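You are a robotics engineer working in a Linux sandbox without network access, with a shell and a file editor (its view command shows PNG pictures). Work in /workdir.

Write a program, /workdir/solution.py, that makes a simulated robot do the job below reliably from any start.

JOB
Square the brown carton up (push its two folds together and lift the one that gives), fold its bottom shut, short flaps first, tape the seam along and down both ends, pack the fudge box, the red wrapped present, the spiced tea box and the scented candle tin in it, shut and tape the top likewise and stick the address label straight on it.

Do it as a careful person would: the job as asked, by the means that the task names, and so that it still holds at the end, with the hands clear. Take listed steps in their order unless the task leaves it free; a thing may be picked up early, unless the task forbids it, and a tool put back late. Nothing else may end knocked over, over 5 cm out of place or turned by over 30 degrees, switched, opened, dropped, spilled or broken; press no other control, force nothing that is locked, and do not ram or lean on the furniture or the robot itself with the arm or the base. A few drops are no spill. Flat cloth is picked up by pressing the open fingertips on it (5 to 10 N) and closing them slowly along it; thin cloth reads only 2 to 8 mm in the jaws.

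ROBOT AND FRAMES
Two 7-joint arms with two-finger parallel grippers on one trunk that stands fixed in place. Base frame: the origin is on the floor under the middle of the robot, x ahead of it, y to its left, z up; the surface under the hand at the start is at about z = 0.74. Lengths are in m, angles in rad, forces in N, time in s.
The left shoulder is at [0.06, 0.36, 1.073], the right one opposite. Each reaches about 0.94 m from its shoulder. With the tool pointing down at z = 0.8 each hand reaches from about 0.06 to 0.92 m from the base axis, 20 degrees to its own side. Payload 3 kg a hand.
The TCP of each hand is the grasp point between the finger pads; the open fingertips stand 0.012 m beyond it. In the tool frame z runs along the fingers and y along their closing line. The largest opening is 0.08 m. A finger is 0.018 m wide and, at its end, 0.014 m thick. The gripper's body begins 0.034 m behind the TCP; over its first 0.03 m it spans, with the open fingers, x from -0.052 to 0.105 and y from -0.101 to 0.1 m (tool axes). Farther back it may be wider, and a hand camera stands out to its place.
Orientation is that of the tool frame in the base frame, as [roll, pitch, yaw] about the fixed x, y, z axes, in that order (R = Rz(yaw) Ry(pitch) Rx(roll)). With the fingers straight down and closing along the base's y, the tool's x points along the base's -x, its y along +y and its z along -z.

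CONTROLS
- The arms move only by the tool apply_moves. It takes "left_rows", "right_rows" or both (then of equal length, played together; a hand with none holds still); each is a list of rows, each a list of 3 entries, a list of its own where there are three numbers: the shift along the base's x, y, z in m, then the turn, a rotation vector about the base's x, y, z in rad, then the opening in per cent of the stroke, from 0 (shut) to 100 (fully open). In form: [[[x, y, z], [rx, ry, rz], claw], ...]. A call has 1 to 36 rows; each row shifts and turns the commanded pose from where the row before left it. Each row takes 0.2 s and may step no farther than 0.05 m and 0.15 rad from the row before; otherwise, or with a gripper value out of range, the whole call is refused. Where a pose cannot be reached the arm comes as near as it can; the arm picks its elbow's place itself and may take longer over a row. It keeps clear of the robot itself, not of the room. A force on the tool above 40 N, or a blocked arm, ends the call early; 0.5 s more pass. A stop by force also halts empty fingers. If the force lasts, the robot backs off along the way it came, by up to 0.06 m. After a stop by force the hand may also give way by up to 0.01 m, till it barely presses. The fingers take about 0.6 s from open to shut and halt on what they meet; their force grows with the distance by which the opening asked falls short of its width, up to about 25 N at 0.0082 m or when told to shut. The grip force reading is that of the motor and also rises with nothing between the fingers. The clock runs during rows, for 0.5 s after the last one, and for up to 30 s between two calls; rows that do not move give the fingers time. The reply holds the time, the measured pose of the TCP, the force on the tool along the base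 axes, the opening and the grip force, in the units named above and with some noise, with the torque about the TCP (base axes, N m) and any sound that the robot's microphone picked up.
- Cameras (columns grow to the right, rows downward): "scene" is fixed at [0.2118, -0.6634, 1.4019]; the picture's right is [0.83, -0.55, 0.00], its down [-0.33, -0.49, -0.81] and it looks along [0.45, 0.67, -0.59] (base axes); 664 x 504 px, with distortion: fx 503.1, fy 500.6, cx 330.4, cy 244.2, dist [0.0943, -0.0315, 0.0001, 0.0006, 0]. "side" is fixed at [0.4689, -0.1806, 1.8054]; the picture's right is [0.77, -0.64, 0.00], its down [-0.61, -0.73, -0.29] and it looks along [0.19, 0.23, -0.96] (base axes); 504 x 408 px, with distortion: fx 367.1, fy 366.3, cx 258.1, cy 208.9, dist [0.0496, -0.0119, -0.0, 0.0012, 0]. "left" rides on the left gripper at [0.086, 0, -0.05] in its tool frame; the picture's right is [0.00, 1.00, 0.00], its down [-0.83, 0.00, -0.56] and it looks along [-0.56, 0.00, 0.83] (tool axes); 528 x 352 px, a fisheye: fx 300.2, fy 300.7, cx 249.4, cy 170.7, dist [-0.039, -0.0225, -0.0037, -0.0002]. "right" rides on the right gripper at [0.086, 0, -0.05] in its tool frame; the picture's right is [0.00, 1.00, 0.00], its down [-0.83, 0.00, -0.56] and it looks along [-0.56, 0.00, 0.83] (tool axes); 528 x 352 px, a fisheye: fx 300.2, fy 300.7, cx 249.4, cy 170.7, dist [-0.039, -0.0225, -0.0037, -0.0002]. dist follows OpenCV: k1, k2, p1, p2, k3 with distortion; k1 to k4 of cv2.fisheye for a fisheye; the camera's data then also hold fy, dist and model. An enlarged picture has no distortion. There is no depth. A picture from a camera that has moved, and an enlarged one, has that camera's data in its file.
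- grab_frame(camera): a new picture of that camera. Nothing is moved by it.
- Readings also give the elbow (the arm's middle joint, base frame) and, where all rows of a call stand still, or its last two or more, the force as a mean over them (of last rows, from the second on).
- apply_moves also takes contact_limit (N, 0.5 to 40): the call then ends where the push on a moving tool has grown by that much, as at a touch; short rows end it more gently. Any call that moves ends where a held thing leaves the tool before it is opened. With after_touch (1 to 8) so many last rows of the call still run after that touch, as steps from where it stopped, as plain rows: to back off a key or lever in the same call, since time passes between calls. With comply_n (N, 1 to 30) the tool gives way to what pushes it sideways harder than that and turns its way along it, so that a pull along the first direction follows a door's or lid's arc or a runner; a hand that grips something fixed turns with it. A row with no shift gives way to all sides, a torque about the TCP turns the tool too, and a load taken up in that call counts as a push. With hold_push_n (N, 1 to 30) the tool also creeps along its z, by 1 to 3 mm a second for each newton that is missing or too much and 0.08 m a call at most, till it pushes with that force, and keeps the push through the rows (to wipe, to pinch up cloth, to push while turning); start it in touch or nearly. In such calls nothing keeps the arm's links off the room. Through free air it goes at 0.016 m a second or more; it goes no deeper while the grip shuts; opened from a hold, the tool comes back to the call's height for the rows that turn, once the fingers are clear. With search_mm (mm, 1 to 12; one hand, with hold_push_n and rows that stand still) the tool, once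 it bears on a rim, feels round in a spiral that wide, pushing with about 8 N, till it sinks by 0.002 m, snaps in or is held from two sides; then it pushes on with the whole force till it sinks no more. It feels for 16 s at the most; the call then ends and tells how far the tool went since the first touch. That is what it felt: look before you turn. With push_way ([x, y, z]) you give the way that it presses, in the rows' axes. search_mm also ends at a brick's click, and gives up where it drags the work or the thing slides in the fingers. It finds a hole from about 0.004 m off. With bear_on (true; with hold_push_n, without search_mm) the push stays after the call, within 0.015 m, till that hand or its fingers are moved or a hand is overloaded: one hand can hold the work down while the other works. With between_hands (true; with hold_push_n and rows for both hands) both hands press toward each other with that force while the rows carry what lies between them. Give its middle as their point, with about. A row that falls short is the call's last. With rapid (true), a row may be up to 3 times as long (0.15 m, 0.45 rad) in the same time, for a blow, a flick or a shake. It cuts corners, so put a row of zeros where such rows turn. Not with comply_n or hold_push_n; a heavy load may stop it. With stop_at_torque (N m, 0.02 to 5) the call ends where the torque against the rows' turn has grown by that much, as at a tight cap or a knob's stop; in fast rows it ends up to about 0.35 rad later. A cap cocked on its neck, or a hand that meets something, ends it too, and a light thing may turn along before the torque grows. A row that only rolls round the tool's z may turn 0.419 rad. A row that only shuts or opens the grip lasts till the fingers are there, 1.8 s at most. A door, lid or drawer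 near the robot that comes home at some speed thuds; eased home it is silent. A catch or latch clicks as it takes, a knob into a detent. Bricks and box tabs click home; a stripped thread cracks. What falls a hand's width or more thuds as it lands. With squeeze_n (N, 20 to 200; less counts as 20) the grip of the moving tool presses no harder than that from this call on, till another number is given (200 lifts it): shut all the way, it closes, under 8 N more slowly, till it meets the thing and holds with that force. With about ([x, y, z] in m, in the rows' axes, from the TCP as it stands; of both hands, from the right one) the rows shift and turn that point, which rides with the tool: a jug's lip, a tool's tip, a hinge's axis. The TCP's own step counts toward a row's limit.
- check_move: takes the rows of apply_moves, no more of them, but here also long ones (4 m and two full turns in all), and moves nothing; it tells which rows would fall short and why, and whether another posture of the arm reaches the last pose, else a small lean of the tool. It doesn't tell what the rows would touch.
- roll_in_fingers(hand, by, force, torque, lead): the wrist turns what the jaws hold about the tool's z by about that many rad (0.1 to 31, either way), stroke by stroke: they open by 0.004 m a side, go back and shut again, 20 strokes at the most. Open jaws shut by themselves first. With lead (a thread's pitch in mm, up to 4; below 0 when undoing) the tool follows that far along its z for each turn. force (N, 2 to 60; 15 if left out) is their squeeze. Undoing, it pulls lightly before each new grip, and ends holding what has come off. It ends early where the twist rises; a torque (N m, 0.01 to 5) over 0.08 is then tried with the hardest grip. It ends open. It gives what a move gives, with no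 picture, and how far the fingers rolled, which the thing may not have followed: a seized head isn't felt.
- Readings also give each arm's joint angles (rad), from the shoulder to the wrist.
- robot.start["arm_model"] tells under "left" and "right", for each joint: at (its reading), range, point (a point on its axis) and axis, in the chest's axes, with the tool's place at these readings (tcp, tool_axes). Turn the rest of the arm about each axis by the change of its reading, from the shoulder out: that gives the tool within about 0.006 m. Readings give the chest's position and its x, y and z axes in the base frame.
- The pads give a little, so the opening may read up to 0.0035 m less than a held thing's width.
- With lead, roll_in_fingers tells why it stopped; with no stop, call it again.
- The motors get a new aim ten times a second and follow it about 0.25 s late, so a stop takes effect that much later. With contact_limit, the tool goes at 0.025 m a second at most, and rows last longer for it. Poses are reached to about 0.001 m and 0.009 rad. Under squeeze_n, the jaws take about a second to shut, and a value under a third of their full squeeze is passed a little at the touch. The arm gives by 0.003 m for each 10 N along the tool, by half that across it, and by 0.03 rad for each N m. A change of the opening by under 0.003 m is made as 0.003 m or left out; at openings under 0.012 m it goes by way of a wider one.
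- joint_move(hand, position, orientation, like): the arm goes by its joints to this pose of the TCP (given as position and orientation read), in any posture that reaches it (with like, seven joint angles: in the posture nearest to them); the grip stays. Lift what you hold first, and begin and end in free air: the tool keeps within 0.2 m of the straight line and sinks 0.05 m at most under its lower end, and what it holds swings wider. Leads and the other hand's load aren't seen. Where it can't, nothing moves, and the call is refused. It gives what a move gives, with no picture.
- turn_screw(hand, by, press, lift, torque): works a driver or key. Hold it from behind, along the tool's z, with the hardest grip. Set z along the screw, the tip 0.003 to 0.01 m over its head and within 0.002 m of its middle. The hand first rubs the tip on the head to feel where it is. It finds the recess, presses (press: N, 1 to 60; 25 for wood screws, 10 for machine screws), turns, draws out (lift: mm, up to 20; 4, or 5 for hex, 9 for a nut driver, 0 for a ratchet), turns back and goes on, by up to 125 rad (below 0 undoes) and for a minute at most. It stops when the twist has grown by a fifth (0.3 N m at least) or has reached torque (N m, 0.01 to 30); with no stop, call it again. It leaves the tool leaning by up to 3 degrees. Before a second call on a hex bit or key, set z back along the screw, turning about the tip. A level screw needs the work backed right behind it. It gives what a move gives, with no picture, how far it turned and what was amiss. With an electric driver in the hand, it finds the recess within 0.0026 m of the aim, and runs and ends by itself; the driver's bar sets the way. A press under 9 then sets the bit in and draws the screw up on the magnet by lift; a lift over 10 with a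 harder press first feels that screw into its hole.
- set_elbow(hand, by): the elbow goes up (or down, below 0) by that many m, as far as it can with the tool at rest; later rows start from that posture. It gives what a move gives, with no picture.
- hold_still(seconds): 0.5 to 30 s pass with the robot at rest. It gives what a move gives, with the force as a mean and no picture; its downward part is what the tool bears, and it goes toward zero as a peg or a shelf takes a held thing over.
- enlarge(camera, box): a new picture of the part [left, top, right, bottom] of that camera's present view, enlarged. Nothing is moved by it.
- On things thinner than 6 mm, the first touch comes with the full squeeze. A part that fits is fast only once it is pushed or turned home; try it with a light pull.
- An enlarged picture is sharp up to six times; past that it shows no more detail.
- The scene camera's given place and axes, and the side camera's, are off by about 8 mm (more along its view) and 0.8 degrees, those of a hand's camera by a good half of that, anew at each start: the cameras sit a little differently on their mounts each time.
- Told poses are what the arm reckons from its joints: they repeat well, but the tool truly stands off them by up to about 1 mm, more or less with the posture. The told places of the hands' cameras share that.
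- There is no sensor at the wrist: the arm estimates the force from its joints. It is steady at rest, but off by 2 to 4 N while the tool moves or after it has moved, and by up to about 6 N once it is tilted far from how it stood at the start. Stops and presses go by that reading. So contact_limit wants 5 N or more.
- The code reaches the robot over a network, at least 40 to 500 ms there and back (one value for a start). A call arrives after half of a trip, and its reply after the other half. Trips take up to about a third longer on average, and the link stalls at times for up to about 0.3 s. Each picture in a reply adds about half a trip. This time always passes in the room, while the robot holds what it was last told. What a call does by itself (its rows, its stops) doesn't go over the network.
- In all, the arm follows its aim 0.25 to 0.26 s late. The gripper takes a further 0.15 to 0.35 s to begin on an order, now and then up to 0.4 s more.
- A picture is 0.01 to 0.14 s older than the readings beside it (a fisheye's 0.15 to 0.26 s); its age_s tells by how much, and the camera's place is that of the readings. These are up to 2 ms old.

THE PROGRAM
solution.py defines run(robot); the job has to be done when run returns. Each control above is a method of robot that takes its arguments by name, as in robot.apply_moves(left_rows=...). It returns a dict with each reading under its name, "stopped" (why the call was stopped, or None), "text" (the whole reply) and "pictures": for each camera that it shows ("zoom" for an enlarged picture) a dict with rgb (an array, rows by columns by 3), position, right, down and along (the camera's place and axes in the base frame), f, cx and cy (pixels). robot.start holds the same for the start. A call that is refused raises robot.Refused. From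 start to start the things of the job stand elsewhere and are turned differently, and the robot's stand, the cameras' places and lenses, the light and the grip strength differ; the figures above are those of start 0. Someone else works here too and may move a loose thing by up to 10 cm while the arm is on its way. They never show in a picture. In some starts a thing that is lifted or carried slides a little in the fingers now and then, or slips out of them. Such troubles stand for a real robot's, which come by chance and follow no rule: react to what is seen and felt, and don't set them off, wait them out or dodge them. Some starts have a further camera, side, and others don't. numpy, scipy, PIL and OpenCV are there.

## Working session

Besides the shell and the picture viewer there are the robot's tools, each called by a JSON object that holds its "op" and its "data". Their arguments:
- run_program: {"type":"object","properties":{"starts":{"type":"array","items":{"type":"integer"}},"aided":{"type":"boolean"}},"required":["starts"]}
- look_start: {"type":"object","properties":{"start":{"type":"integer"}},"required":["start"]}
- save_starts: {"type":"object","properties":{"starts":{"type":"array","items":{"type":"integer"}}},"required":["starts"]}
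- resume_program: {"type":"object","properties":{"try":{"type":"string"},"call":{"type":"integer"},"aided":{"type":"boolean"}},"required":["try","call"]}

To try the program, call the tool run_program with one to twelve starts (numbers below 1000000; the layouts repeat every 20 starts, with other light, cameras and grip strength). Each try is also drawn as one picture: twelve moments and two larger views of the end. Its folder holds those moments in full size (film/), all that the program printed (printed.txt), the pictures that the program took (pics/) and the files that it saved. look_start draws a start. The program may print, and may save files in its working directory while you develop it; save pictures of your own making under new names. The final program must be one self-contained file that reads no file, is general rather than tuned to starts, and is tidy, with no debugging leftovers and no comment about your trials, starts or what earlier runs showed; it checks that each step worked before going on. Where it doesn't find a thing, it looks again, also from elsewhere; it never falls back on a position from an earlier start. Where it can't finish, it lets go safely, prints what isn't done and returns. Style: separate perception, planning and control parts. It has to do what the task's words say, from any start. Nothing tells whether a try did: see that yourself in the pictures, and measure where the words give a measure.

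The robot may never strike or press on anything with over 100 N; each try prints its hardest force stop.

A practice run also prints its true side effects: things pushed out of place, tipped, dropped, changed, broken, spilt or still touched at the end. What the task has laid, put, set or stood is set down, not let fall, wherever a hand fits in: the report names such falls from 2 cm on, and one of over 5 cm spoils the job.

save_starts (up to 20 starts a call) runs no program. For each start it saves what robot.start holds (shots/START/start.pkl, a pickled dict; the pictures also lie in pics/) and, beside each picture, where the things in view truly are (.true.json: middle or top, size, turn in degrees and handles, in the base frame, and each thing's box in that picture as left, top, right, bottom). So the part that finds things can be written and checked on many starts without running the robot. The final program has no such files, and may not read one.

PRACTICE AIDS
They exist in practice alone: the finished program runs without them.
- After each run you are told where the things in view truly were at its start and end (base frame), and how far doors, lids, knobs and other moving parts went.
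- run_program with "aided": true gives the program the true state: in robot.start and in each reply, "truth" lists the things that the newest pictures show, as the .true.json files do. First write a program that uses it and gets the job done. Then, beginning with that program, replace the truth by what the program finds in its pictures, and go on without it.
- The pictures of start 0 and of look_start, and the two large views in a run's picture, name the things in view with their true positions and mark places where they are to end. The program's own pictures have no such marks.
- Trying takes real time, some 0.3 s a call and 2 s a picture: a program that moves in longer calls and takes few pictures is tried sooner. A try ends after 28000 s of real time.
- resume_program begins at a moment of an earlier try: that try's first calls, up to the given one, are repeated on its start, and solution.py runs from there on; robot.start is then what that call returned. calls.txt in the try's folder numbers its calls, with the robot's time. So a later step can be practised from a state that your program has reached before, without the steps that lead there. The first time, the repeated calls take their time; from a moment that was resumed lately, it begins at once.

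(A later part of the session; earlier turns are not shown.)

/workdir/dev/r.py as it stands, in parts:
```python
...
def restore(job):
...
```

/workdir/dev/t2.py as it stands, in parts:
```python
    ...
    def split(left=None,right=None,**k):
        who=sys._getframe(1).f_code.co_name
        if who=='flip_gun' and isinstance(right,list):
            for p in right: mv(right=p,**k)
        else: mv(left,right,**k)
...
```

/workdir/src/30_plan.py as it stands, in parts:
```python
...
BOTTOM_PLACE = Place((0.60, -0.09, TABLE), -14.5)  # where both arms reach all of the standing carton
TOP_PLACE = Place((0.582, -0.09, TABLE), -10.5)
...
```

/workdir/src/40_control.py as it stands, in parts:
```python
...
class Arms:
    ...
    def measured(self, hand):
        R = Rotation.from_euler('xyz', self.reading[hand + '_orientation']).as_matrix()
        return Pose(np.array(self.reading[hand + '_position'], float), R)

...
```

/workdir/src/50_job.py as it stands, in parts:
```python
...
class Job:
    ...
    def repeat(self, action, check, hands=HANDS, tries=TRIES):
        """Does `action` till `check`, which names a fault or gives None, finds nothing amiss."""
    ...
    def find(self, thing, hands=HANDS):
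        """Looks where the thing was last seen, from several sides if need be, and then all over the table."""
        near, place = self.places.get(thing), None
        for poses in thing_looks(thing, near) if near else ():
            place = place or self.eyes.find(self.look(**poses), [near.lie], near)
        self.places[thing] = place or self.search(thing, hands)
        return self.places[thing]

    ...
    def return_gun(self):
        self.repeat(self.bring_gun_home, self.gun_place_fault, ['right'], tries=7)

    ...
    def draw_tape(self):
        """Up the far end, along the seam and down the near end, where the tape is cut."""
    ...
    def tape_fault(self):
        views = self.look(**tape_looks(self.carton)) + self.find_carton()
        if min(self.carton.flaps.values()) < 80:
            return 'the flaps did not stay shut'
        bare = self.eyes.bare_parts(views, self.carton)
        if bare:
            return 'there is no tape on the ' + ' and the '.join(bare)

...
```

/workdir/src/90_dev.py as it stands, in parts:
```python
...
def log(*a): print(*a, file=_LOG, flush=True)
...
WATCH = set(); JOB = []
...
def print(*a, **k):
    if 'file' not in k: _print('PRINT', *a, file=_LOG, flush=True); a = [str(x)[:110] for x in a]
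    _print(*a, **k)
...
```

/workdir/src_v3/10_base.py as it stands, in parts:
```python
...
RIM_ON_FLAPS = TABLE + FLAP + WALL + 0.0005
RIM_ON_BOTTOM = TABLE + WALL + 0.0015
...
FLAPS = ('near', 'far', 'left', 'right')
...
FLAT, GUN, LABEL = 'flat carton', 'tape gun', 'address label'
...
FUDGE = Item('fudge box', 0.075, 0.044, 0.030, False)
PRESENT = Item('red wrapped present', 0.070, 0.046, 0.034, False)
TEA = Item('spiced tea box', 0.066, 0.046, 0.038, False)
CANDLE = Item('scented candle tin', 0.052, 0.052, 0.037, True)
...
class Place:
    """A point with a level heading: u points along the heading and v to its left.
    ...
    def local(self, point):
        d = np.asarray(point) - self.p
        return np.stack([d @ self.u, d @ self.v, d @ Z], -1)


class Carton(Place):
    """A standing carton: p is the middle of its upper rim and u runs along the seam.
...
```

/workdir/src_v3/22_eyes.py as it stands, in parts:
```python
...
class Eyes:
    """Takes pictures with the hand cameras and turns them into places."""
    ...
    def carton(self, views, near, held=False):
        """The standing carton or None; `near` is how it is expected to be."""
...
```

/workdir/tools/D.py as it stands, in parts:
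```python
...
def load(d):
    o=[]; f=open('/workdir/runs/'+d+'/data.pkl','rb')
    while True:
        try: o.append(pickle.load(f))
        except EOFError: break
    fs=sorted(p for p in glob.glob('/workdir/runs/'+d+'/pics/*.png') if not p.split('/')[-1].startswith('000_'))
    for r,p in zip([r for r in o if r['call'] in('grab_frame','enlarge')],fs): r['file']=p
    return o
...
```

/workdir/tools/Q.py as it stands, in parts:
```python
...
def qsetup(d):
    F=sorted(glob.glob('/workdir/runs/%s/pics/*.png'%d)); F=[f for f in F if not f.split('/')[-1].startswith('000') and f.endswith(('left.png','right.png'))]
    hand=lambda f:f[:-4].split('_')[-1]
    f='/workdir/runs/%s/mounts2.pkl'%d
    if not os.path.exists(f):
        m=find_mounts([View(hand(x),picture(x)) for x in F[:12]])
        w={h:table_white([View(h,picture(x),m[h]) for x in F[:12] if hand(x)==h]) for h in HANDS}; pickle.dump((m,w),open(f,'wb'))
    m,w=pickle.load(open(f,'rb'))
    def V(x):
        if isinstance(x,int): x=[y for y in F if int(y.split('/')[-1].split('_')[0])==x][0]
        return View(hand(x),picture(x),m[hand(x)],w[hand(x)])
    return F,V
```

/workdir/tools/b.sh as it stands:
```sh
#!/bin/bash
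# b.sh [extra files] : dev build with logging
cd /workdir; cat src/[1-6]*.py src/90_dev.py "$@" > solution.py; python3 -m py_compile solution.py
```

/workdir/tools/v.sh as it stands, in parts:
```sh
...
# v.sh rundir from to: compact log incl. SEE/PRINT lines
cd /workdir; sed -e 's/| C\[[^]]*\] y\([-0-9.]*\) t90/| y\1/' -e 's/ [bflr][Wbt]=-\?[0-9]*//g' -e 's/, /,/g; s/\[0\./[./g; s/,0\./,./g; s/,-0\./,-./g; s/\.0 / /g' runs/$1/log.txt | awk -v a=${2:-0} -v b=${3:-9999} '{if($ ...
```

```bash
cd /workdir; sed -e 's/, /,/g; s/\[0\./[./g; s/,0\./,./g; s/,-0\./,-./g; s/\.0 / /g' runs/076_start53/log.txt | awk '{if($1+0>0)n=$1+0} n>=62 && n<=135' | grep -v " look:" | sed -e 's/ [bflr]t=-\?[0-9]*//g; s/ gun\[[^]]*\] y[-0-9.]* t[0-9.]*//' | cut -c1-190
```

```text
62 t162 fold_short_flaps:1306 L[0,1,-2] o55.9 R[0,0,-1] o56 q0.00 g0 | C[.617,-.014,.866] y167 t90 bW=92 bb=-62 fb=-62 lW=88 lb=64 rW=88 rb=63
SEE carton 2 ['e0.90 c0.99'] [ 0.5953 -0.0881  0.9165] y-13.3 s-2.3 [65,65,-63,-63] err [-0.7 -0.1  0. ] 0.1 0.1
67 t172 fold_long_flaps:1317 L[-1,2,-2] o0 R[1,1,-1] o0 q0.07 g15 | C[.617,-.014,.866] y167 t90 bW=92 bb=-62 fb=-62 lW=88 lb=64 rW=88 rb=63
68 t174 fold_long_flaps:1318 L[-1,1,6] o0 R[0,0,0] o0 q-0.17 g14 | C[.617,-.014,.866] y167 t90 bW=92 bb=-62 fb=-78 lW=88 lb=90 rW=88 rb=90
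69 t178 fold_long_flaps:1319 L[1,1,4] o0 R[0,-2,1] o0 q-0.43 g14 | C[.617,-.011,.866] y168 t90 bW=93 bb=46 fb=-78 lW=87 lb=90 rW=87 rb=92
70 t180 fold_long_flaps:1320 L[0,0,-2] o0 R[-1,1,3] o0 q-0.39 g14 | C[.616,-.01,.866] y168 t90 bW=93 bb=45 fb=-62 lW=87 lb=84 rW=87 rb=89
71 t183 fold_long_flaps:1324 L[-1,0,-2] o0 R[-1,1,3] o0 q-0.35 g15 | C[.616,-.01,.866] y168 t90 bW=93 bb=45 fb=-62 lW=87 lb=84 rW=87 rb=89
72 t185 fold_long_flaps:1325 L[-1,2,2] o0 R[-1,-1,5] o0 q-0.13 g15 | C[.617,-.008,.866] y169 t90 bW=93 bb=81 fb=-65 lW=87 lb=89 rW=87 rb=90
73 t187 fold_long_flaps:1326 L[-1,3,2] o0 R[0,-3,8] o0 q-0.08 g15 | C[.617,-.007,.866] y169 t90 bW=93 bb=90 fb=-66 lW=87 lb=90 rb=90
74 t189 fold_long_flaps:1327 L[0,3,2] o0 R[-2,-3,18] o0 q-0.07 g14 | C[.617,-.007,.866] y169 t90 bW=93 bb=90 fb=-66 lW=87 lb=90 rb=90
75 t194 fold_long_flaps:1328 L[1,2,2] o0 R[-3,-3,18] o0 q-0.12 g14 | C[.617,-.007,.866] y169 t90 bW=93 bb=90 fb=88 lW=87 lb=90 rW=87 rb=90
76 t196 fold_long_flaps:1329 L[1,-3,4] o70.7 R[2,4,17] o0 q-0.31 g15 | C[.63,.005,.866] y159 t90 bW=89 bb=90 fb=87 lW=91 lb=90 rW=91 rb=90
77 t197 fold_long_flaps:1330 L[1,-3,5] o71.5 R[1,3,17] o0 q-0.30 g14 | C[.63,.005,.866] y159 t90 bW=89 bb=90 fb=90 lW=91 lb=90 rW=91 rb=90
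78 t198 fold_long_flaps:1331 L[-1,-1,8] o72.6 R[0,2,0] o0 q-0.09 g14 | C[.631,.005,.866] y159 t90 bW=89 bb=52 fb=88 lW=91 lb=90 rW=91 rb=90
79 t201 fold_long_flaps:1332 L[-1,-2,15] o72.6 R[0,2,0] o0 q-0.12 g15 | C[.631,.005,.866] y159 t90 bW=89 bb=52 fb=89 lW=91 lb=90 rW=91 rb=90
SEE carton 1 ['e0.66 c1.00','e0.66 c1.00'] None 
SEE carton 1 ['e0.63 c0.97','e0.60 c0.97'] None 
PRINT Trouble: the long flaps are not down
85 t212 withdraw:1146 L[0,0,-1] o71.8 R[-1,1,-1] o79.9 q-0.11 g0 | C[.627,.0,.866] y161 t90 bW=90 bb=38 fb=38 lW=90 lb=86 rW=90 rb=86
86 t213 withdraw:1146 L[0,0,-1] o71.8 R[-1,1,-1] o79.9 q-0.10 g0 | C[.627,.0,.866] y161 t90 bW=90 bb=38 fb=38 lW=90 lb=86 rW=90 rb=86
SEE carton 2 ['e0.76 c0.97','e0.85 c0.97'] [ 0.6012 -0.0728  0.9165] y-18.8 s-0.5 [82,87,39,37] err [-0.8  0.2  0. ] 0.2 -0.4
PRINT Fault: the flaps did not stay shut
94 t225 fold_long_flaps:1322 L[-1,1,0] o79.7 R[0,0,0] o0 q-0.11 g15 | C[.627,.0,.866] y161 t90 bW=90 bb=38 fb=38 lW=90 lb=86 rW=90 rb=86
95 t229 fold_long_flaps:1324 L[0,0,0] o0 R[0,1,1] o0 q-0.15 g16 | C[.627,.0,.866] y161 t90 bW=90 bb=38 fb=38 lW=90 lb=86 rW=90 rb=86
96 t232 fold_long_flaps:1325 L[0,1,0] o0 R[-2,1,4] o0 q-0.34 g16 | C[.629,.014,.866] y162 t90 bW=90 bb=81 fb=38 lW=90 lb=89 rW=90 rb=89
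97 t233 fold_long_flaps:1326 L[0,1,0] o0 R[-3,0,6] o0 q-0.35 g16 | C[.629,.015,.866] y162 t90 bW=90 bb=90 fb=38 lW=90 lb=90 rW=90 rb=90
98 t236 fold_long_flaps:1327 L[0,1,0] o0 R[-5,2,19] o0 q-0.31 g16 | C[.63,.016,.866] y162 t90 bW=90 bb=90 fb=38 lW=90 lb=90 rW=90 rb=90
99 t239 fold_long_flaps:1328 L[-1,0,1] o0 R[-4,1,18] o0 q-0.29 g15 | C[.63,.015,.866] y162 t90 bW=90 bb=90 fb=68 lW=90 lb=90 rW=90 rb=90
100 t241 fold_long_flaps:1329 L[0,-5,2] o70.6 R[0,5,18] o0 q-0.32 g16 | C[.647,.025,.866] y153 t90 bW=88 bb=90 fb=65 lW=92 lb=90 rW=92 rb=90
101 t242 fold_long_flaps:1330 L[-2,-6,5] o70.4 R[1,5,17] o0 q-0.32 g15 | C[.648,.025,.866] y153 t90 bW=88 bb=90 fb=68 lW=92 lb=90 rW=92 rb=90
102 t243 fold_long_flaps:1331 L[-2,-2,6] o71.9 R[0,1,-1] o0 q-0.28 g16 | C[.65,.026,.866] y152 t90 bW=88 bb=90 fb=52 lW=92 lb=90 rW=92 rb=90
103 t245 fold_long_flaps:1332 L[-1,-2,15] o71.8 R[-1,1,-1] o0 q-0.28 g16 | C[.65,.026,.866] y152 t90 bW=88 bb=90 fb=52 lW=92 lb=90 rW=92 rb=90
SEE carton 1 ['e0.82 c0.99'] [ 0.6157 -0.0443  0.9165] y-28.8 s2.4 [90,90,91,88] err [-0.8 -1.3  0. ] -0.5 0.1
SEE tape gun  1 ['e0.99 c1.00'] [ 0.6401 -0.413   0.769 ] 8.2 err [-1.9  1.   0. ] 0.2 stale
109 t258 hover_over:1184 L[-2,-1,15] o71.9 R[-2,2,0] o43.9 q-0.36 g0 | C[.65,.026,.866] y152 t90 bW=88 bb=90 fb=52 lb=90 rW=92 rb=90
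SEE tape gun  1 ['e0.66 c0.83'] [ 0.6425 -0.4132  0.769 ] 8.2 err [.5 0.8 0. ] 0.2
111 t261 fetch_gun:1405 L[-3,0,16] o71.9 R[-1,2,0] o43.9 q-0.20 g0 | C[.65,.026,.866] y152 t90 bW=88 bb=90 fb=52 lb=90 rW=92 rb=90
112 t263 fetch_gun:1406 L[-2,-1,16] o71.9 R[0,2,0] o22 q-0.10 g20 | C[.65,.026,.866] y152 t90 bW=88 bb=90 fb=52 lb=90 rW=92 rb=90
113 t265 fetch_gun:1410 L[-3,-1,15] o71.9 R[0,2,-5] o22 q0.13 g20 | C[.65,.026,.866] y152 t90 bW=88 bb=90 fb=52 lb=90 rW=92 rb=90
114 t273 fetch_gun:1411 L[-2,-2,15] o71.9 R[0,3,-6] o22 q-0.31 g20 | C[.65,.026,.866] y152 t90 bW=88 bb=90 fb=52 lb=90 rW=92 rb=90 right hand out of reach,approached as far as the arm can: r
115 t274 fetch_gun:1411 L[-2,-2,15] o71.9 R[0,2,-5] o22 q-0.35 g20 | C[.65,.026,.866] y152 t90 bW=88 bb=90 fb=52 lb=90 rW=92 rb=90 right hand out of reach,approached as far as the arm can: r
116 t275 fetch_gun:1411 L[-2,-2,15] o71.9 R[0,2,-4] o22 q-0.32 g20 | C[.65,.026,.866] y152 t90 bW=88 bb=90 fb=52 lb=90 rW=92 rb=90 right hand out of reach,approached as far as the arm can: r
117 t276 fetch_gun:1411 L[-2,-2,16] o71.9 R[0,2,-5] o22 q-0.30 g20 | C[.65,.026,.866] y152 t90 bW=88 bb=90 fb=52 lb=90 rW=92 rb=90 right hand out of reach,approached as far as the arm can: r
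118 t277 fetch_gun:1411 L[-2,-2,15] o71.9 R[0,3,-4] o22 q-0.35 g20 | C[.65,.026,.866] y152 t90 bW=88 bb=90 fb=52 lb=90 rW=92 rb=90 right hand out of reach,approached as far as the arm can: r
119 t278 fetch_gun:1411 L[-2,-2,15] o71.9 R[0,3,-4] o22 q-0.37 g20 | C[.65,.026,.866] y152 t90 bW=88 bb=90 fb=52 lb=90 rW=92 rb=90 right hand out of reach,approached as far as the arm can: r
120 t279 fetch_gun:1411 L[-2,-2,15] o71.9 R[0,3,-4] o22 q-0.36 g20 | C[.65,.026,.866] y152 t90 bW=88 bb=90 fb=52 lb=90 rW=92 rb=90 right hand out of reach,approached as far as the arm can: r
121 t280 fetch_gun:1411 L[-2,-2,15] o71.9 R[0,3,-5] o22 q-0.32 g20 | C[.65,.026,.866] y152 t90 bW=88 bb=90 fb=52 lb=90 rW=92 rb=90 right hand out of reach,approached as far as the arm can: r
122 t280 fetch_gun:1411 L[-2,-2,15] o71.9 R[0,3,-4] o22 q-0.25 g20 | C[.65,.026,.866] y152 t90 bW=88 bb=90 fb=52 lb=90 rW=92 rb=90 right hand out of reach,approached as far as the arm can: r
PRINT Trouble: a pose was out of reach
123 t282 withdraw:1146 L[-2,-2,15] o71.9 R[0,2,-4] o22 q-0.35 g20 | C[.65,.026,.866] y152 t90 bW=88 bb=90 fb=52 lb=90 rW=92 rb=90
124 t284 draw_tape:1427 L[-1,-1,18] o72 R[-1,2,-4] o22 q-0.09 g20 | C[.65,.026,.866] y152 t90 bW=88 bb=90 fb=52 lb=90 rW=92 rb=90
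125 t286 draw_tape:1428 L[0,-3,15] o71.9 R[0,1,-4] o22 q-0.23 g20 | C[.65,.026,.866] y152 t90 bW=88 bb=90 fb=52 lb=90 rW=92 rb=90
126 t289 draw_tape:1430 L[-2,-2,16] o71.9 R[4,1,-4] o24.5 q-0.70 g21 | C[.65,.026,.867] y152 t90 bW=88 bb=90 fb=52 lb=90 rW=92 rb=90
127 t291 draw_tape:1433 L[-2,-2,16] o71.9 R[4,1,-6] o25.8 q-0.94 g20 | C[.65,.026,.867] y152 t90 bW=88 bb=90 fb=52 lb=90 rW=92 rb=90 heard: rip
128 t297 draw_tape:1434 L[-3,-2,16] o71.8 R[5,2,-3] o25.6 q-1.01 g20 | C[.649,.026,.867] y151 t90 bW=88 bb=90 fb=60 lb=90 rW=92 rb=90
129 t300 hold_top:1419 L[-11,3,13] o48.4 R[1,2,4] o22.3 q-0.78 g20 | C[.751,.047,.868] y94 t83 bW=88 bb=80 fb=50 lW=92 lb=89 rW=92 rb=89
130 t301 hold_top:1420 L[-12,3,11] o48.2 R[2,1,3] o22.4 q-0.81 g20 | C[.754,.045,.868] y93 t83 bW=88 bb=80 fb=51 lW=92 lb=89 rW=92 rb=89
131 t303 hold_top:1421 L[-16,-1,25] o47.8 R[4,0,-3] o22.9 q-0.75 g20 | C[.769,.044,.864] y95 t88 bW=89 bb=86 fb=60 lW=91 lb=90 rW=91 rb=92
132 t306 hold_top:1422 L[-12,0,15] o47.8 R[4,1,-1] o22.9 q-0.75 g20 | C[.769,.044,.864] y95 t87 bW=89 bb=86 fb=60 lW=91 lb=90 rW=91 rb=92
133 t311 draw_tape:1436 L[-10,-2,15] o47.8 R[-1,3,-4] o22 q-0.08 g20 | C[.769,.044,.864] y95 t87 bW=89 bb=87 fb=61 lW=91 lb=90 rW=91 rb=93 heard: snap
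134 t313 hold_top:1419 L[-2,2,6] o47.8 R[0,2,-5] o22 q-0.20 g20 | C[.799,-.013,.888] y94 t89 bW=88 bb=80 fb=52 lW=92 lb=89 rW=92 rb=89
135 t314 hold_top:1420 L[-2,1,2] o47.8 R[0,2,-6] o22 q-0.17 g20 | C[.796,-.01,.886] y97 t89 bW=88 bb=77 fb=46 lW=92 lb=89 rW=92 rb=88
```

```bash
cd /workdir; cat tools/res.py dev/t2.py; cat dev/r.py | cut -c1-300; grep -n "grab_frame\|joint" runs/075_start53/calls.txt | awk '{printf "%s ", $1}' | sed 's/[0-9]*://g' ; echo; sed -n 78,125p runs/075_start53/calls.txt | awk '{printf "%s:%s%s ", $1,$2,($4=="grab_frame"?"G":"")}'; echo; grep -h "draw_tape\|hold_top" runs/076_start54/log.txt | head -16 | sed -e 's/, /,/g; s/\[0\./[./g; s/,0\./,./g; s/,-0\./,-./g; s/\.0 / /g; s/ [bflr][Wbt]=-\?[0-9]*//g' | cut -c1-170
```

```text
# res.py run call : prints dev code that restores the Job's state of that run at that call
import sys,re; sys.path.insert(0,'/workdir/tools'); from D import *
d,n=sys.argv[1],int(sys.argv[2]); D=load(d); r=[x for x in D if x['n']==n][0]
print('CALL0=%d'%n); print('def restore(job):')
for k in('mounts','whites'): print('    job.eyes.%s={h:np.array(v) for h,v in %r.items()}'%(k,{h:v.tolist() for h,v in r[k].items()}))
num=r'(-?[0-9.]+)'; seen={}; first={}
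for l in open('/workdir/runs/%s/log.txt'%d):
    if l[0].isdigit() and int(l.split()[0])>n: break
    m=re.match(r'SEE carton .*\] \[ *%s +%s +%s *\] y%s s%s (\[.*?\])'%((num,)*5),l)
    if m: seen['c']=m.groups()
    m=re.match(r'SEE ([a-z ]+?) [0-9. ]+\[.*\] \[ *%s +%s +%s *\] %s'%((num,)*4),l)
    if m and m.group(1)!='carton': seen[m.group(1)]=m.groups()[1:]; first.setdefault(m.group(1),m.groups()[1:])
if 'c' in seen: print('    job.carton=Carton((%s,%s,%s),%s,%s,zip(FLAPS,%s))'%seen.pop('c'))
print('    T={getattr(t,"name",t):t for t in (FLAT,GUN,LABEL,*ITEMS)}')
for k,v in seen.items():
    if k!='upturned tape gun': print('    job.places[T[%r]]=Place((%s,%s,%s),%s,T[%r])'%(k,*v,k))
print('    job.gun_home=Place((%s,%s,%s),%s,GUN)'%first['tape gun'])
def main(job,steps):
    restore(job); WATCH.add('red tape gun'); a=job.arms; job.places[GUN]=None
    mv=a.move
    def split(left=None,right=None,**k):
        who=sys._getframe(1).f_code.co_name
        if who=='flip_gun' and isinstance(right,list):
            for p in right: mv(right=p,**k)
        else: mv(left,right,**k)
    a.move=split
    job.repeat(job.fetch_gun, job.gun_fault, ['right']); job.draw_tape()
    job.repeat(job.put_gun_back, job.gun_place_fault, ['right']); log('FAULT',job.tape_fault())
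CALL0=95
def restore(job):
    job.eyes.mounts={h:np.array(v) for h,v in {'left': [0.00234719639280945, -0.0007820862528613306, -0.002551441407027793, 0.00206058127596895, 0.004152336660870502, -0.006486236886360264], 'right': [0.0005745215997496787, -0.0016239813556176552, -0.0006995597296400313, -0.0002711336170856931, 0.00
    job.eyes.whites={h:np.array(v) for h,v in {'left': [5.164707183837891, 5.073493003845215, 4.949762344360352], 'right': [5.139778137207031, 5.047732353210449, 4.912469863891602]}.items()}
    job.carton=Carton((0.6024,-0.0845,0.9165),-10.6,-1.4,zip(FLAPS,[91, 90, 90, 89]))
    T={getattr(t,"name",t):t for t in (FLAT,GUN,LABEL,*ITEMS)}
    job.places[T['flat carton']]=Place((0.5766,-0.1062,0.74),0.7,T['flat carton'])
    job.places[T['tape gun']]=Place((0.6501,-0.4163,0.769),10.2,T['tape gun'])
    job.places[T['address label']]=Place((0.7357,0.2193,0.815),-10.8,T['address label'])
    job.places[T['fudge box']]=Place((0.6205,0.2071,0.7749),-5.7,T['fudge box'])
    job.places[T['red wrapped present']]=Place((0.528,0.3077,0.7785),-2.8,T['red wrapped present'])
    job.places[T['spiced tea box']]=Place((0.6278,0.2991,0.7824),-0.8,T['spiced tea box'])
    job.places[T['scented candle tin']]=Place((0.5225,0.2131,0.783),0.0,T['scented candle tin'])
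    job.gun_home=Place((0.6486,-0.4168,0.769),10.3,GUN)
2 3 5 6 8 9 11 12 14 15 17 18 20 21 27 28 45 46 47 54 55 59 60 65 66 82 84 86 116 118 119 121 122 123 136 138 140 168 170 171 173 174 175 188 190 192 221 223 224 226 227 228 
78:197.0 79:199.6 80:202.7 81:203.8 82:204.0G 83:209.1 84:209.3G 85:212.5 86:212.7G 87:215.5 88:217.4 89:219.4 90:225.3 91:226.2 92:229.1 93:230.2 94:233.9 95:239.3 96:242.7 97:243.7 98:245.0 99:247.9 100:253.4 101:255.1 102:256.1 103:257.5 104:260.4 105:268.7 106:272.9 107:275.7 108:279.4 109:283.6 110:284.6 111:292.8 112:293.7 113:295.5 114:298.0 115:301.6 116:301.8G 117:307.3 118:307.6G 119:307.9G 120:311.0 121:311.2G 122:311.6G 123:316.0 124:319.8 125:322.5 
95 t226 draw_tape:1427 L[-4,-1,16] o71.7 R[-1,0,-4] o22.1 q0.30 g39 | C[.616,-.007,.866] y171 t90 gun[.798,-.116,1.033] y-11 t90
96 t227 draw_tape:1428 L[-3,0,15] o71.7 R[0,1,-3] o22.1 q0.23 g40 | C[.616,-.007,.866] y171 t90 gun[.782,-.113,1.023] y-11 t90
97 t230 draw_tape:1430 L[-5,0,16] o71.7 R[7,0,-2] o23.2 q-1.18 g38 | C[.615,-.007,.867] y171 t90 gun[.765,-.112,1.023] y-19 t89 heard: rip
98 t236 draw_tape:1434 L[-3,0,15] o71.7 R[0,2,4] o22.1 q-0.24 g39 | C[.616,-.007,.866] y171 t90 gun[.655,-.092,1.079] y-11 t89 heard: rip,rip,rip
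99 t239 hold_top:1419 L[0,-1,-1] o48 R[-1,3,5] o22.1 q-0.13 g39 | C[.615,-.008,.866] y171 t90 gun[.655,-.092,1.079] y-11 t89
100 t240 hold_top:1420 L[0,0,0] o48 R[-1,3,6] o22.1 q-0.08 g38 | C[.615,-.008,.866] y171 t90 gun[.655,-.093,1.079] y-11 t89
101 t241 hold_top:1421 L[0,1,6] o48 R[-1,3,5] o22.1 q-0.11 g39 | C[.615,-.008,.866] y171 t90 gun[.655,-.093,1.079] y-11 t89
102 t244 hold_top:1422 L[-1,2,16] o48 R[-1,3,4] o22.1 q-0.14 g39 | C[.615,-.008,.866] y171 t90 gun[.655,-.093,1.079] y-11 t89
103 t249 draw_tape:1436 L[-1,1,16] o48 R[-1,2,4] o22.1 q-0.60 g39 | C[.615,-.009,.866] y171 t90 gun[.488,-.066,1.079] y-11 t89 heard: rip,rip,rip,rip
104 t251 hold_top:1419 L[0,2,2] o48 R[-1,2,4] o22.1 q-0.44 g39 | C[.615,-.009,.866] y171 t90 gun[.488,-.066,1.079] y-11 t89
105 t252 hold_top:1420 L[0,2,0] o48 R[-2,1,5] o22.1 q-0.40 g39 | C[.615,-.009,.866] y171 t90 gun[.488,-.066,1.079] y-11 t89
106 t253 hold_top:1421 L[1,0,1] o48 R[-2,1,6] o22.1 q-0.40 g39 | C[.615,-.009,.866] y171 t90 gun[.488,-.066,1.079] y-11 t89
107 t256 hold_top:1422 L[-3,1,20] o48 R[-2,1,4] o22.1 q-0.46 g39 | C[.615,-.01,.866] y171 t90 gun[.488,-.066,1.079] y-11 t89
108 t262 draw_tape:1438 L[1,-2,19] o48 R[-11,4,-1] o22.1 q1.05 g39 | C[.617,-.01,.866] y172 t90 gun[.365,-.047,1.005] y-10 t90 heard: rip
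109 t266 draw_tape:1439 L[1,-2,21] o47.9 R[-10,2,-2] o22.2 q1.02 g39 | C[.617,-.01,.866] y172 t90 gun[.367,-.047,.948] y-10 t89 heard: rip,rip
110 t269 draw_tape:1440 L[1,-1,21] o47.9 R[-7,4,-2] o22.2 q0.81 g40 | C[.617,-.01,.866] y172 t90 gun[.43,-.058,.998] y-11 t89 heard: snap
```

```bash
cd /workdir; cat > tools/res2.py <<'EOF'
# res2.py run call held_pic top? : state for resuming a run made without the dev build
import sys; sys.path.insert(0,'/workdir/tools'); from Q import *
d,n,pic,top=sys.argv[1],int(sys.argv[2]),[int(x) for x in sys.argv[3].split(',')],int(sys.argv[4]); flaps=eval(sys.argv[5]) if len(sys.argv)>5 else [90]*4
F,V=qsetup(d); m,w=pickle.load(open('/workdir/runs/%s/mounts2.pkl'%d,'rb')); E=Eyes(None); P=(BOTTOM_PLACE,TOP_PLACE)[top]
c=E.carton([V(p) for p in pic],Carton((*P.p[:2],(RIM_ON_FLAPS,RIM_ON_BOTTOM)[top]),P.yaw,0,zip(FLAPS,flaps)),held=len(pic)==1)
vs=[V(f) for f in F[:12]]; print('CALL0=%d'%n); print('def restore(job):')
for k,x in(('mounts',m),('whites',w)): print('    job.eyes.%s={h:np.array(v) for h,v in %r.items()}'%(k,{h:v.tolist() for h,v in x.items()}))
print('    job.carton=Carton(%s,%s,%s,zip(FLAPS,%s))'%(c.p.tolist(),c.yaw,c.shear,[float(c.flaps[f]) for f in FLAPS]))
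for nm in 'GUN LABEL FUDGE PRESENT TEA CANDLE'.split():
    p=E.find(vs[-2:]+vs[6:8]+vs[2:4],[eval(nm)]); print('    job.places[%s]=Place(%s,%s,%s)'%(nm,p.p.tolist(),p.yaw,nm))
print('    job.gun_home=job.places[GUN]')
EOF
ls runs/075_start53/pics/*right.png | sed 's/.*pics.//' | tr '\n' ' '
```

```text
000_right.png 003_right.png 007_right.png 010_right.png 014_right.png 017_right.png 021_right.png 025_right.png 034_right.png 058_right.png 069_right.png 076_right.png 083_right.png 103_right.png 105_right.png 107_right.png 143_right.png 146_right.png 150_right.png 165_right.png 168_right.png 170_right.png 201_right.png 205_right.png 208_right.png 223_right.png 225_right.png 227_right.png 259_right.png 262_right.png 266_right.png 
```

```bash
cd /workdir; python3 tools/res2.py 075_start53 82 103 0 > dev/r.py; cut -c1-170 dev/r.py | sed -n 5,6p; cat > dev/t3.py <<'EOF'
def main(job,steps):
    restore(job); WATCH.add('red tape gun'); a=job.arms; a.aim['left']=a.aim['left']._replace(grip=90)
    mv=a.move
    def split(left=None,right=None,**k):
        f=sys._getframe(1)
        if f.f_code.co_name=='draw_tape' and isinstance(right,list) and job.carton.local(a.aim['right'].p)[0]<-0.1:
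            for i in range(0,len(right),3):
                mv(right=right[i:i+3],**{**k,'wait':0}); m=a.measured('right'); g=FRESH.get('red tape gun'); c=job.carton
                log('   hand',c.local(m.p)*1000,'aim',c.local(a.aim['right'].p)*1000,'gun-hand',g and (np.array(g['centre'])-m.p)@m.R*1000)
        else: mv(left,right,**k)
    a.move=split
    job.repeat(job.fetch_gun, job.gun_fault, ['right']); job.draw_tape()
    job.return_gun(); log('FAULT',job.tape_fault())
EOF
tools/b.sh dev/r.py dev/t3.py
```

```text
    job.carton=Carton([0.5986482023743693, -0.07999303886182241, 0.9164999999999999],-12.179706106186483,-1.414740475201266,zip(FLAPS,[90.0, 89.98675303290588, 90.6143241
    job.places[GUN]=Place([0.6416938858314968, -0.41296058436855604, 0.769],8.351472320296295,GUN)
```

{"op": "resume_program", "data": {"try": "075_start53", "call": 82, "aided": true}}

```text
start 53: the program ran to its end; ended at 325 s after 59 calls; force stops 0; side effects: none; picture: runs/077_start53/film.png
truly, at the start (base frame, m): brown carton middle [0.658, -0.059, 0.742], turned -64.0 degrees; fudge box middle [0.627, 0.199, 0.761], turned -2.0 degrees; brown carton inside top [0.618, -0.079, 0.818], turned -64.0 degrees; red wrapped present middle [0.529, 0.293, 0.763], turned 0.0 degrees; spiced tea box middle [0.629, 0.291, 0.765], turned 3.0 degrees; scented candle tin middle [0.529, 0.199, 0.764], turned -90.0 degrees; address label middle [0.742, 0.214, 0.815], turned -82.0 degrees; brown carton front bottom flap middle [0.578, -0.098, 0.742], turned to 0.0 degrees (shut 90.0, open 0.0); brown carton left bottom flap middle [0.566, -0.065, 0.748], turned to 0.0 degrees (shut 90.0, open 0.0); plywood mat middle [0.579, 0.245, 0.743], turned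 -90.0 degrees; brown carton left wall middle [0.642, -0.028, 0.748], turned to 2.0 degrees (shut 90.0, open 0.0); brown carton back bottom flap middle [0.644, -0.233, 0.751], turned to 0.0 degrees (shut 90.0, open 0.0); brown carton back wall middle [0.724, -0.194, 0.751], turned to 178.0 degrees (shut 90.0, open 0.0); brown carton left top flap middle [0.719, 0.01, 0.748], turned to 0.0 degrees (shut 90.0, open 0.0); brown carton front top flap middle [0.738, -0.02, 0.742], turned to 0.0 degrees (shut 90.0, open 0.0); brown carton back top flap middle [0.804, -0.155, 0.751], turned to 0.0 degrees (shut 90.0, open 0.0)
truly, at the end (base frame, m): brown carton middle [0.617, -0.006, 0.866], turned 168.0 degrees; fudge box middle [0.627, 0.199, 0.761], turned -2.0 degrees; brown carton inside top [0.601, -0.081, 0.911], turned 168.0 degrees; red wrapped present middle [0.529, 0.293, 0.763], turned 0.0 degrees; spiced tea box middle [0.629, 0.291, 0.765], turned 3.0 degrees; scented candle tin middle [0.529, 0.199, 0.764], turned -90.0 degrees; address label middle [0.742, 0.214, 0.815], turned -82.0 degrees; brown carton back bottom flap middle [0.587, -0.117, 0.917], turned to 90.3 degrees (shut 90.0, open 0.0); brown carton front bottom flap middle [0.609, -0.043, 0.917], turned to 90.3 degrees (shut 90.0, open 0.0); brown carton right bottom flap middle [0.526, -0.066, 0.913], turned to 90.0 degrees (shut 90.0, open 0.0); brown carton left bottom flap middle [0.671, -0.094, 0.913], turned to 90.0 degrees (shut 90.0, open 0.0); brown carton back wall middle [0.579, -0.154, 0.866], turned to 92.4 degrees (shut 90.0, open 0.0); brown carton right wall middle [0.489, -0.056, 0.866], turned to 87.6 degrees (shut 90.0, open 0.0); brown carton left wall middle [0.708,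 -0.104, 0.866], turned to 87.6 degrees (shut 90.0, open 0.0)
truly, parts that move: brown carton front bottom flap turns from 90 (shut) to 0 (open) degrees: 0 at the start, -78.8 to 90.3 on the way, 90.3 at the end; brown carton left bottom flap turns from 90 (shut) to 0 (open) degrees: 0 at the start, 0 to 122.7 on the way, 90 at the end; brown carton left wall turns from 90 (shut) to 0 (open) degrees: 2 at the start, 2 to 134.6 on the way, 87.6 at the end; brown carton back bottom flap turns from 90 (shut) to 0 (open) degrees: 0 at the start, -61.8 to 90.3 on the way, 90.3 at the end; brown carton back wall turns from 90 (shut) to 0 (open) degrees: 178 at the start, 45.4 to 178 on the way, 92.4 at the end; brown carton left top flap turns from 90 (shut) to 0 (open) degrees: 0 at the start, 0 to 0 on the way, 0 at the end; brown carton front top flap turns from 90 (shut) to 0 (open) degrees: 0 at the start, 0 to 4.3 on the way, 1.6 at the end; brown carton back top flap turns from 90 (shut) to 0 (open) degrees: 0 at the start, -2.4 to 0.9 on the way, 0.3 at the end
```

```bash
cd /workdir; cat > tools/w.sh <<'EOF'
#!/bin/bash
# w.sh run from to : compact log without flap angles
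cd /workdir; sed -e 's/, /,/g; s/\[0\./[./g; s/,0\./,./g; s/,-0\./,-./g; s/\.0 / /g; s/ [bflr][Wbt]=-\?[0-9]*//g' runs/$1/log.txt | awk -v a=${2:-0} -v b=${3:-9999} '{if($1+0>0)n=$1+0} n>=a && n<=b' | grep -v " look:" | cut -c1-${W:-170}
EOF
chmod +x tools/w.sh; tools/w.sh 077_start53 88 200 | grep -v hold_top | cut -c1-150
```

```text
88 t217 fetch_gun:1406 L[-3,0,15] o71.3 R[0,1,2] o22 q0.01 g20 | C[.618,-.004,.866] y168 t90 gun[.642,-.412,.769] y8 t0
89 t219 fetch_gun:1410 L[-3,0,16] o71.3 R[0,2,-5] o22 q0.09 g20 | C[.618,-.004,.866] y168 t90 gun[.641,-.412,.877] y8 t1
90 t225 fetch_gun:1411 L[-2,0,16] o71.3 R[1,2,-5] o22 q-0.17 g20 | C[.618,-.004,.866] y168 t90 gun[.74,-.373,.956] y8 t91
91 t228 draw_tape:1427 L[-2,-1,15] o71.3 R[0,2,-4] o22 q-0.17 g20 | C[.618,-.004,.866] y168 t90 gun[.793,-.119,1.032] y1 t91
92 t229 draw_tape:1428 L[-2,0,16] o71.3 R[-1,2,-5] o22 q-0.25 g20 | C[.618,-.004,.866] y168 t90 gun[.776,-.115,1.022] y2 t91
93 t230 draw_tape:1429 L[-2,0,16] o71.3 R[0,3,-4] o22 q-0.12 g20 | C[.618,-.004,.866] y168 t90 gun[.777,-.117,1.023] y8 t91
94 t234 draw_tape:1430 L[-2,0,16] o71.3 R[4,2,-5] o24.4 q-0.91 g20 | C[.618,-.004,.866] y168 t90 gun[.76,-.114,1.022] y-11 t90 heard: rip
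95 t239 draw_tape:1434 L[-2,0,15] o71.3 R[1,1,3] o22.1 q-0.80 g20 | C[.618,-.004,.866] y168 t90 gun[.652,-.091,1.079] y-12 t90 heard: rip,rip
100 t253 draw_tape:1436 L[-3,-2,17] o48 R[1,3,4] o22.2 q-0.60 g20 | C[.618,-.005,.866] y168 t90 gun[.485,-.056,1.078] y-12 t90 heard: rip,rip,rip,rip
105 t262 draw_tape:1438 L[-5,1,20] o48.2 R[0,2,4] o22.2 q-0.81 g20 | C[.617,-.006,.866] y168 t90 gun[.474,-.053,1.078] y-12 t90
   hand [-163.0021   -1.0199  188.8   ] aim [-162.4884    0.      187.189 ] gun-hand [-38.886   17.8253  13.206 ]
106 t263 draw_tape:1438 L[-4,0,20] o48.2 R[-2,4,-5] o22.1 q0.02 g20 | C[.617,-.006,.866] y168 t90 gun[.461,-.051,1.073] y-12 t90
   hand [-174.4697   -1.4489  185.9   ] aim [-173.6702    0.      187.189 ] gun-hand [-39.5805  16.412   13.0993]
107 t264 draw_tape:1438 L[-4,1,20] o48.2 R[0,3,-6] o22.1 q-0.15 g20 | C[.617,-.006,.866] y168 t90 gun[.451,-.049,1.075] y-12 t90
   hand [-185.163    -1.1994  186.9   ] aim [-184.852    0.     187.189] gun-hand [-39.2074  16.9635  12.5758]
108 t266 draw_tape:1438 L[-4,0,20] o48.2 R[0,2,-6] o22.1 q0.03 g20 | C[.617,-.006,.866] y168 t90 gun[.436,-.046,1.072] y-13 t90
   hand [-202.7565   -1.2115  182.    ] aim [-202.6566    0.      182.1396] gun-hand [-39.7663  17.3608  12.6054]
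109 t267 draw_tape:1438 L[-4,1,20] o48.2 R[0,3,-3] o22.1 q0.05 g20 | C[.617,-.006,.866] y168 t90 gun[.411,-.04,1.059] y-12 t90
   hand [-231.9864   -0.8707  162.8   ] aim [-232.1572    0.      163.4088] gun-hand [-39.7064  16.7349  12.8661]
110 t268 draw_tape:1438 L[-4,1,20] o48.2 R[0,4,-4] o22.1 q0.05 g20 | C[.617,-.006,.866] y168 t90 gun[.387,-.035,1.043] y-12 t90
   hand [-259.539    -1.1909  138.5   ] aim [-258.9875   -0.      139.1301] gun-hand [-39.5316  16.7711  12.7764]
111 t270 draw_tape:1438 L[-4,1,20] o48.2 R[0,2,-5] o22.1 q0.12 g20 | C[.617,-.006,.866] y168 t90 gun[.367,-.031,1.023] y-12 t90
   hand [-281.3089   -1.2861  109.    ] aim [-281.4343   -0.      109.5561] gun-hand [-39.0346  17.5677  12.5577]
112 t272 draw_tape:1438 L[-4,1,19] o48.2 R[-1,4,-4] o22.1 q0.04 g21 | C[.617,-.006,.866] y168 t90 gun[.36,-.028,1.007] y-12 t90
   hand [-289.5797   -0.4113   87.4   ] aim [-289.674    -0.       87.4555] gun-hand [-39.8057  17.5986  13.09  ]
113 t273 draw_tape:1438 L[-3,1,19] o48.2 R[-5,5,-4] o22.7 q0.39 g20 | C[.617,-.006,.866] y168 t90 gun[.365,-.03,1.004] y-13 t90 heard: rip
   hand [-283.8237   -1.0104   86.7   ] aim [-282.3406   -0.       87.4555] gun-hand [-40.0318  15.7148  12.8976]
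114 t274 draw_tape:1439 L[-3,0,19] o48.2 R[-4,4,-4] o23.2 q0.31 g20 | C[.617,-.006,.866] y168 t90 gun[.367,-.031,.992] y-13 t91 heard: rip
   hand [-281.8743   -1.5104   75.9   ] aim [-280.3406   -0.       76.6094] gun-hand [-40.666   14.6024  12.9556]
115 t275 draw_tape:1439 L[-3,0,19] o48.2 R[-4,4,-3] o23.2 q0.38 g20 | C[.617,-.006,.866] y168 t90 gun[.368,-.031,.981] y-13 t91
   hand [-281.2745   -0.9717   64.9   ] aim [-280.3406   -0.       65.0709] gun-hand [-41.0754  14.7275  12.833 ]
116 t277 draw_tape:1439 L[-3,0,19] o48.2 R[-3,4,-3] o23.2 q0.35 g20 | C[.617,-.006,.866] y168 t90 gun[.367,-.032,.969] y-13 t91
   hand [-281.5178   -1.7404   53.    ] aim [-280.3406   -0.       53.5324] gun-hand [-40.8108  14.378   12.2188]
117 t278 draw_tape:1439 L[-3,1,19] o48.2 R[-1,5,-5] o23.2 q0.23 g21 | C[.617,-.006,.866] y168 t90 gun[.367,-.032,.958] y-13 t91
   hand [-281.2667   -1.4816   41.7   ] aim [-280.3406   -0.       41.994 ] gun-hand [-40.5271  14.5784  12.0014]
118 t279 draw_tape:1439 L[-3,0,19] o48.2 R[-2,4,-3] o23.2 q0.37 g20 | C[.617,-.006,.866] y168 t90 gun[.367,-.032,.947] y-13 t91
   hand [-281.2667   -1.4816   30.8   ] aim [-280.3406   -0.       30.4555] gun-hand [-40.5714  14.4839  11.9684]
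119 t281 draw_tape:1440 L[-4,2,20] o48.2 R[0,2,-5] o23.2 q0.01 g20 | C[.617,-.006,.866] y168 t90 gun[.387,-.035,.97] y-13 t90
   hand [-260.5664   -0.6966   62.7   ] aim [-260.2582   -0.       62.0235] gun-hand [-40.7539  14.797   12.5514]
120 t282 draw_tape:1440 L[-3,1,19] o48.2 R[0,3,-4] o23.2 q-0.01 g20 | C[.617,-.006,.866] y168 t90 gun[.411,-.041,.987] y-14 t90
   hand [-233.0616   -1.1028   88.3   ] aim [-233.3504   -0.       88.2584] gun-hand [-40.67   15.035  12.317]
121 t283 draw_tape:1440 L[-3,1,18] o48.2 R[-3,3,-4] o22.9 q0.25 g20 | C[.617,-.006,.866] y168 t90 gun[.427,-.044,.996] y-14 t90
   hand [-213.4077   -1.1575  103.5   ] aim [-212.3905   -0.      102.2081] gun-hand [-40.6382  14.3892  12.796 ]
122 t284 draw_tape:1441 L[-3,2,19] o48.2 R[1,2,-4] o22.8 q0.05 g19 | C[.617,-.006,.866] y168 t90 gun[.425,-.044,1.001] y-14 t89
   hand [-213.2888   -1.2341  112.4   ] aim [-213.4597   -0.      111.8321] gun-hand [-40.9015  15.4868  12.5891]
123 t286 draw_tape:1441 L[-3,2,19] o48.2 R[0,1,-4] o22.3 q-0.10 g20 | C[.617,-.006,.866] y168 t90 gun[.417,-.042,1.006] y-15 t89
   hand [-219.0159   -1.2426  120.3   ] aim [-219.1752    0.      120.1026] gun-hand [-40.5155  16.0805  12.9167]
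124 t287 draw_tape:1441 L[-4,1,19] o48.2 R[1,2,-4] o22.1 q-0.08 g20 | C[.617,-.006,.866] y168 t90 gun[.409,-.04,1.01] y-15 t89
   hand [-224.7086   -0.9368  127.3   ] aim [-224.4148   -0.      126.7378] gun-hand [-40.7379  16.5767  12.7424]
125 t288 draw_tape:1441 L[-3,1,19] o48.2 R[0,2,-4] o22.1 q0.05 g20 | C[.617,-.006,.866] y168 t90 gun[.401,-.038,1.012] y-15 t89 heard: snap
   hand [-229.5693   -1.1675  132.1   ] aim [-229.3376   -0.      131.6996] gun-hand [-40.5985  16.6051  13.1409]
126 t290 draw_tape:1441 L[-3,1,19] o48.2 R[0,3,-5] o22.1 q-0.13 g21 | C[.617,-.006,.866] y168 t90 gun[.393,-.037,1.013] y-18 t89
   hand [-234.1368   -1.3349  135.2   ] aim [-234.1053   -0.      134.9654] gun-hand [-40.4154  16.782   12.6849]
127 t294 draw_tape:1442 L[-1,0,-1] o47.9 R[-1,1,-5] o22.1 q-0.09 g20 | C[.617,-.006,.866] y168 t90 gun[.394,-.037,1.013] y-18 t89
128 t295 draw_tape:1442 L[1,1,0] o47.9 R[0,1,-5] o22.1 q-0.09 g20 | C[.617,-.006,.866] y168 t90 gun[.394,-.037,1.013] y-18 t89
129 t302 lay_gun_down:1364 L[0,2,0] o47.9 R[0,2,-4] o22 q0.26 g20 | C[.617,-.006,.866] y168 t90 gun[.643,-.413,.793] y8 t2
130 t304 lay_gun_down:1365 L[-1,2,0] o47.9 R[-1,2,-3] o22 q-0.39 g20 | C[.617,-.006,.866] y168 t90 gun[.644,-.413,.771] y8 t1
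131 t307 lay_gun_down:1366 L[-1,2,0] o47.9 R[-1,2,-1] o48 q-0.14 g0 | C[.617,-.006,.866] y168 t90 gun[.644,-.414,.769] y8 t0
SEE tape gun  1 ['e0.99 c1.00'] [ 0.6423 -0.4129  0.769 ] 8.2 err [-1.7  1.1  0. ] 0.2
141 t325 joint_move left [-1.428,-.122,1.936,1.628,.166,1.41,-.641] [.429,.047,.155,1.632,.038,1.398,-.557]
SEE carton 2 ['e0.73 c0.99','e0.91 c0.97'] [ 0.5972 -0.0796  0.9165] y-12.3 s-1.6 [90,90,90,90] err [-0.8  0.4  0. ] 0.1 0.8
FAULT None
```

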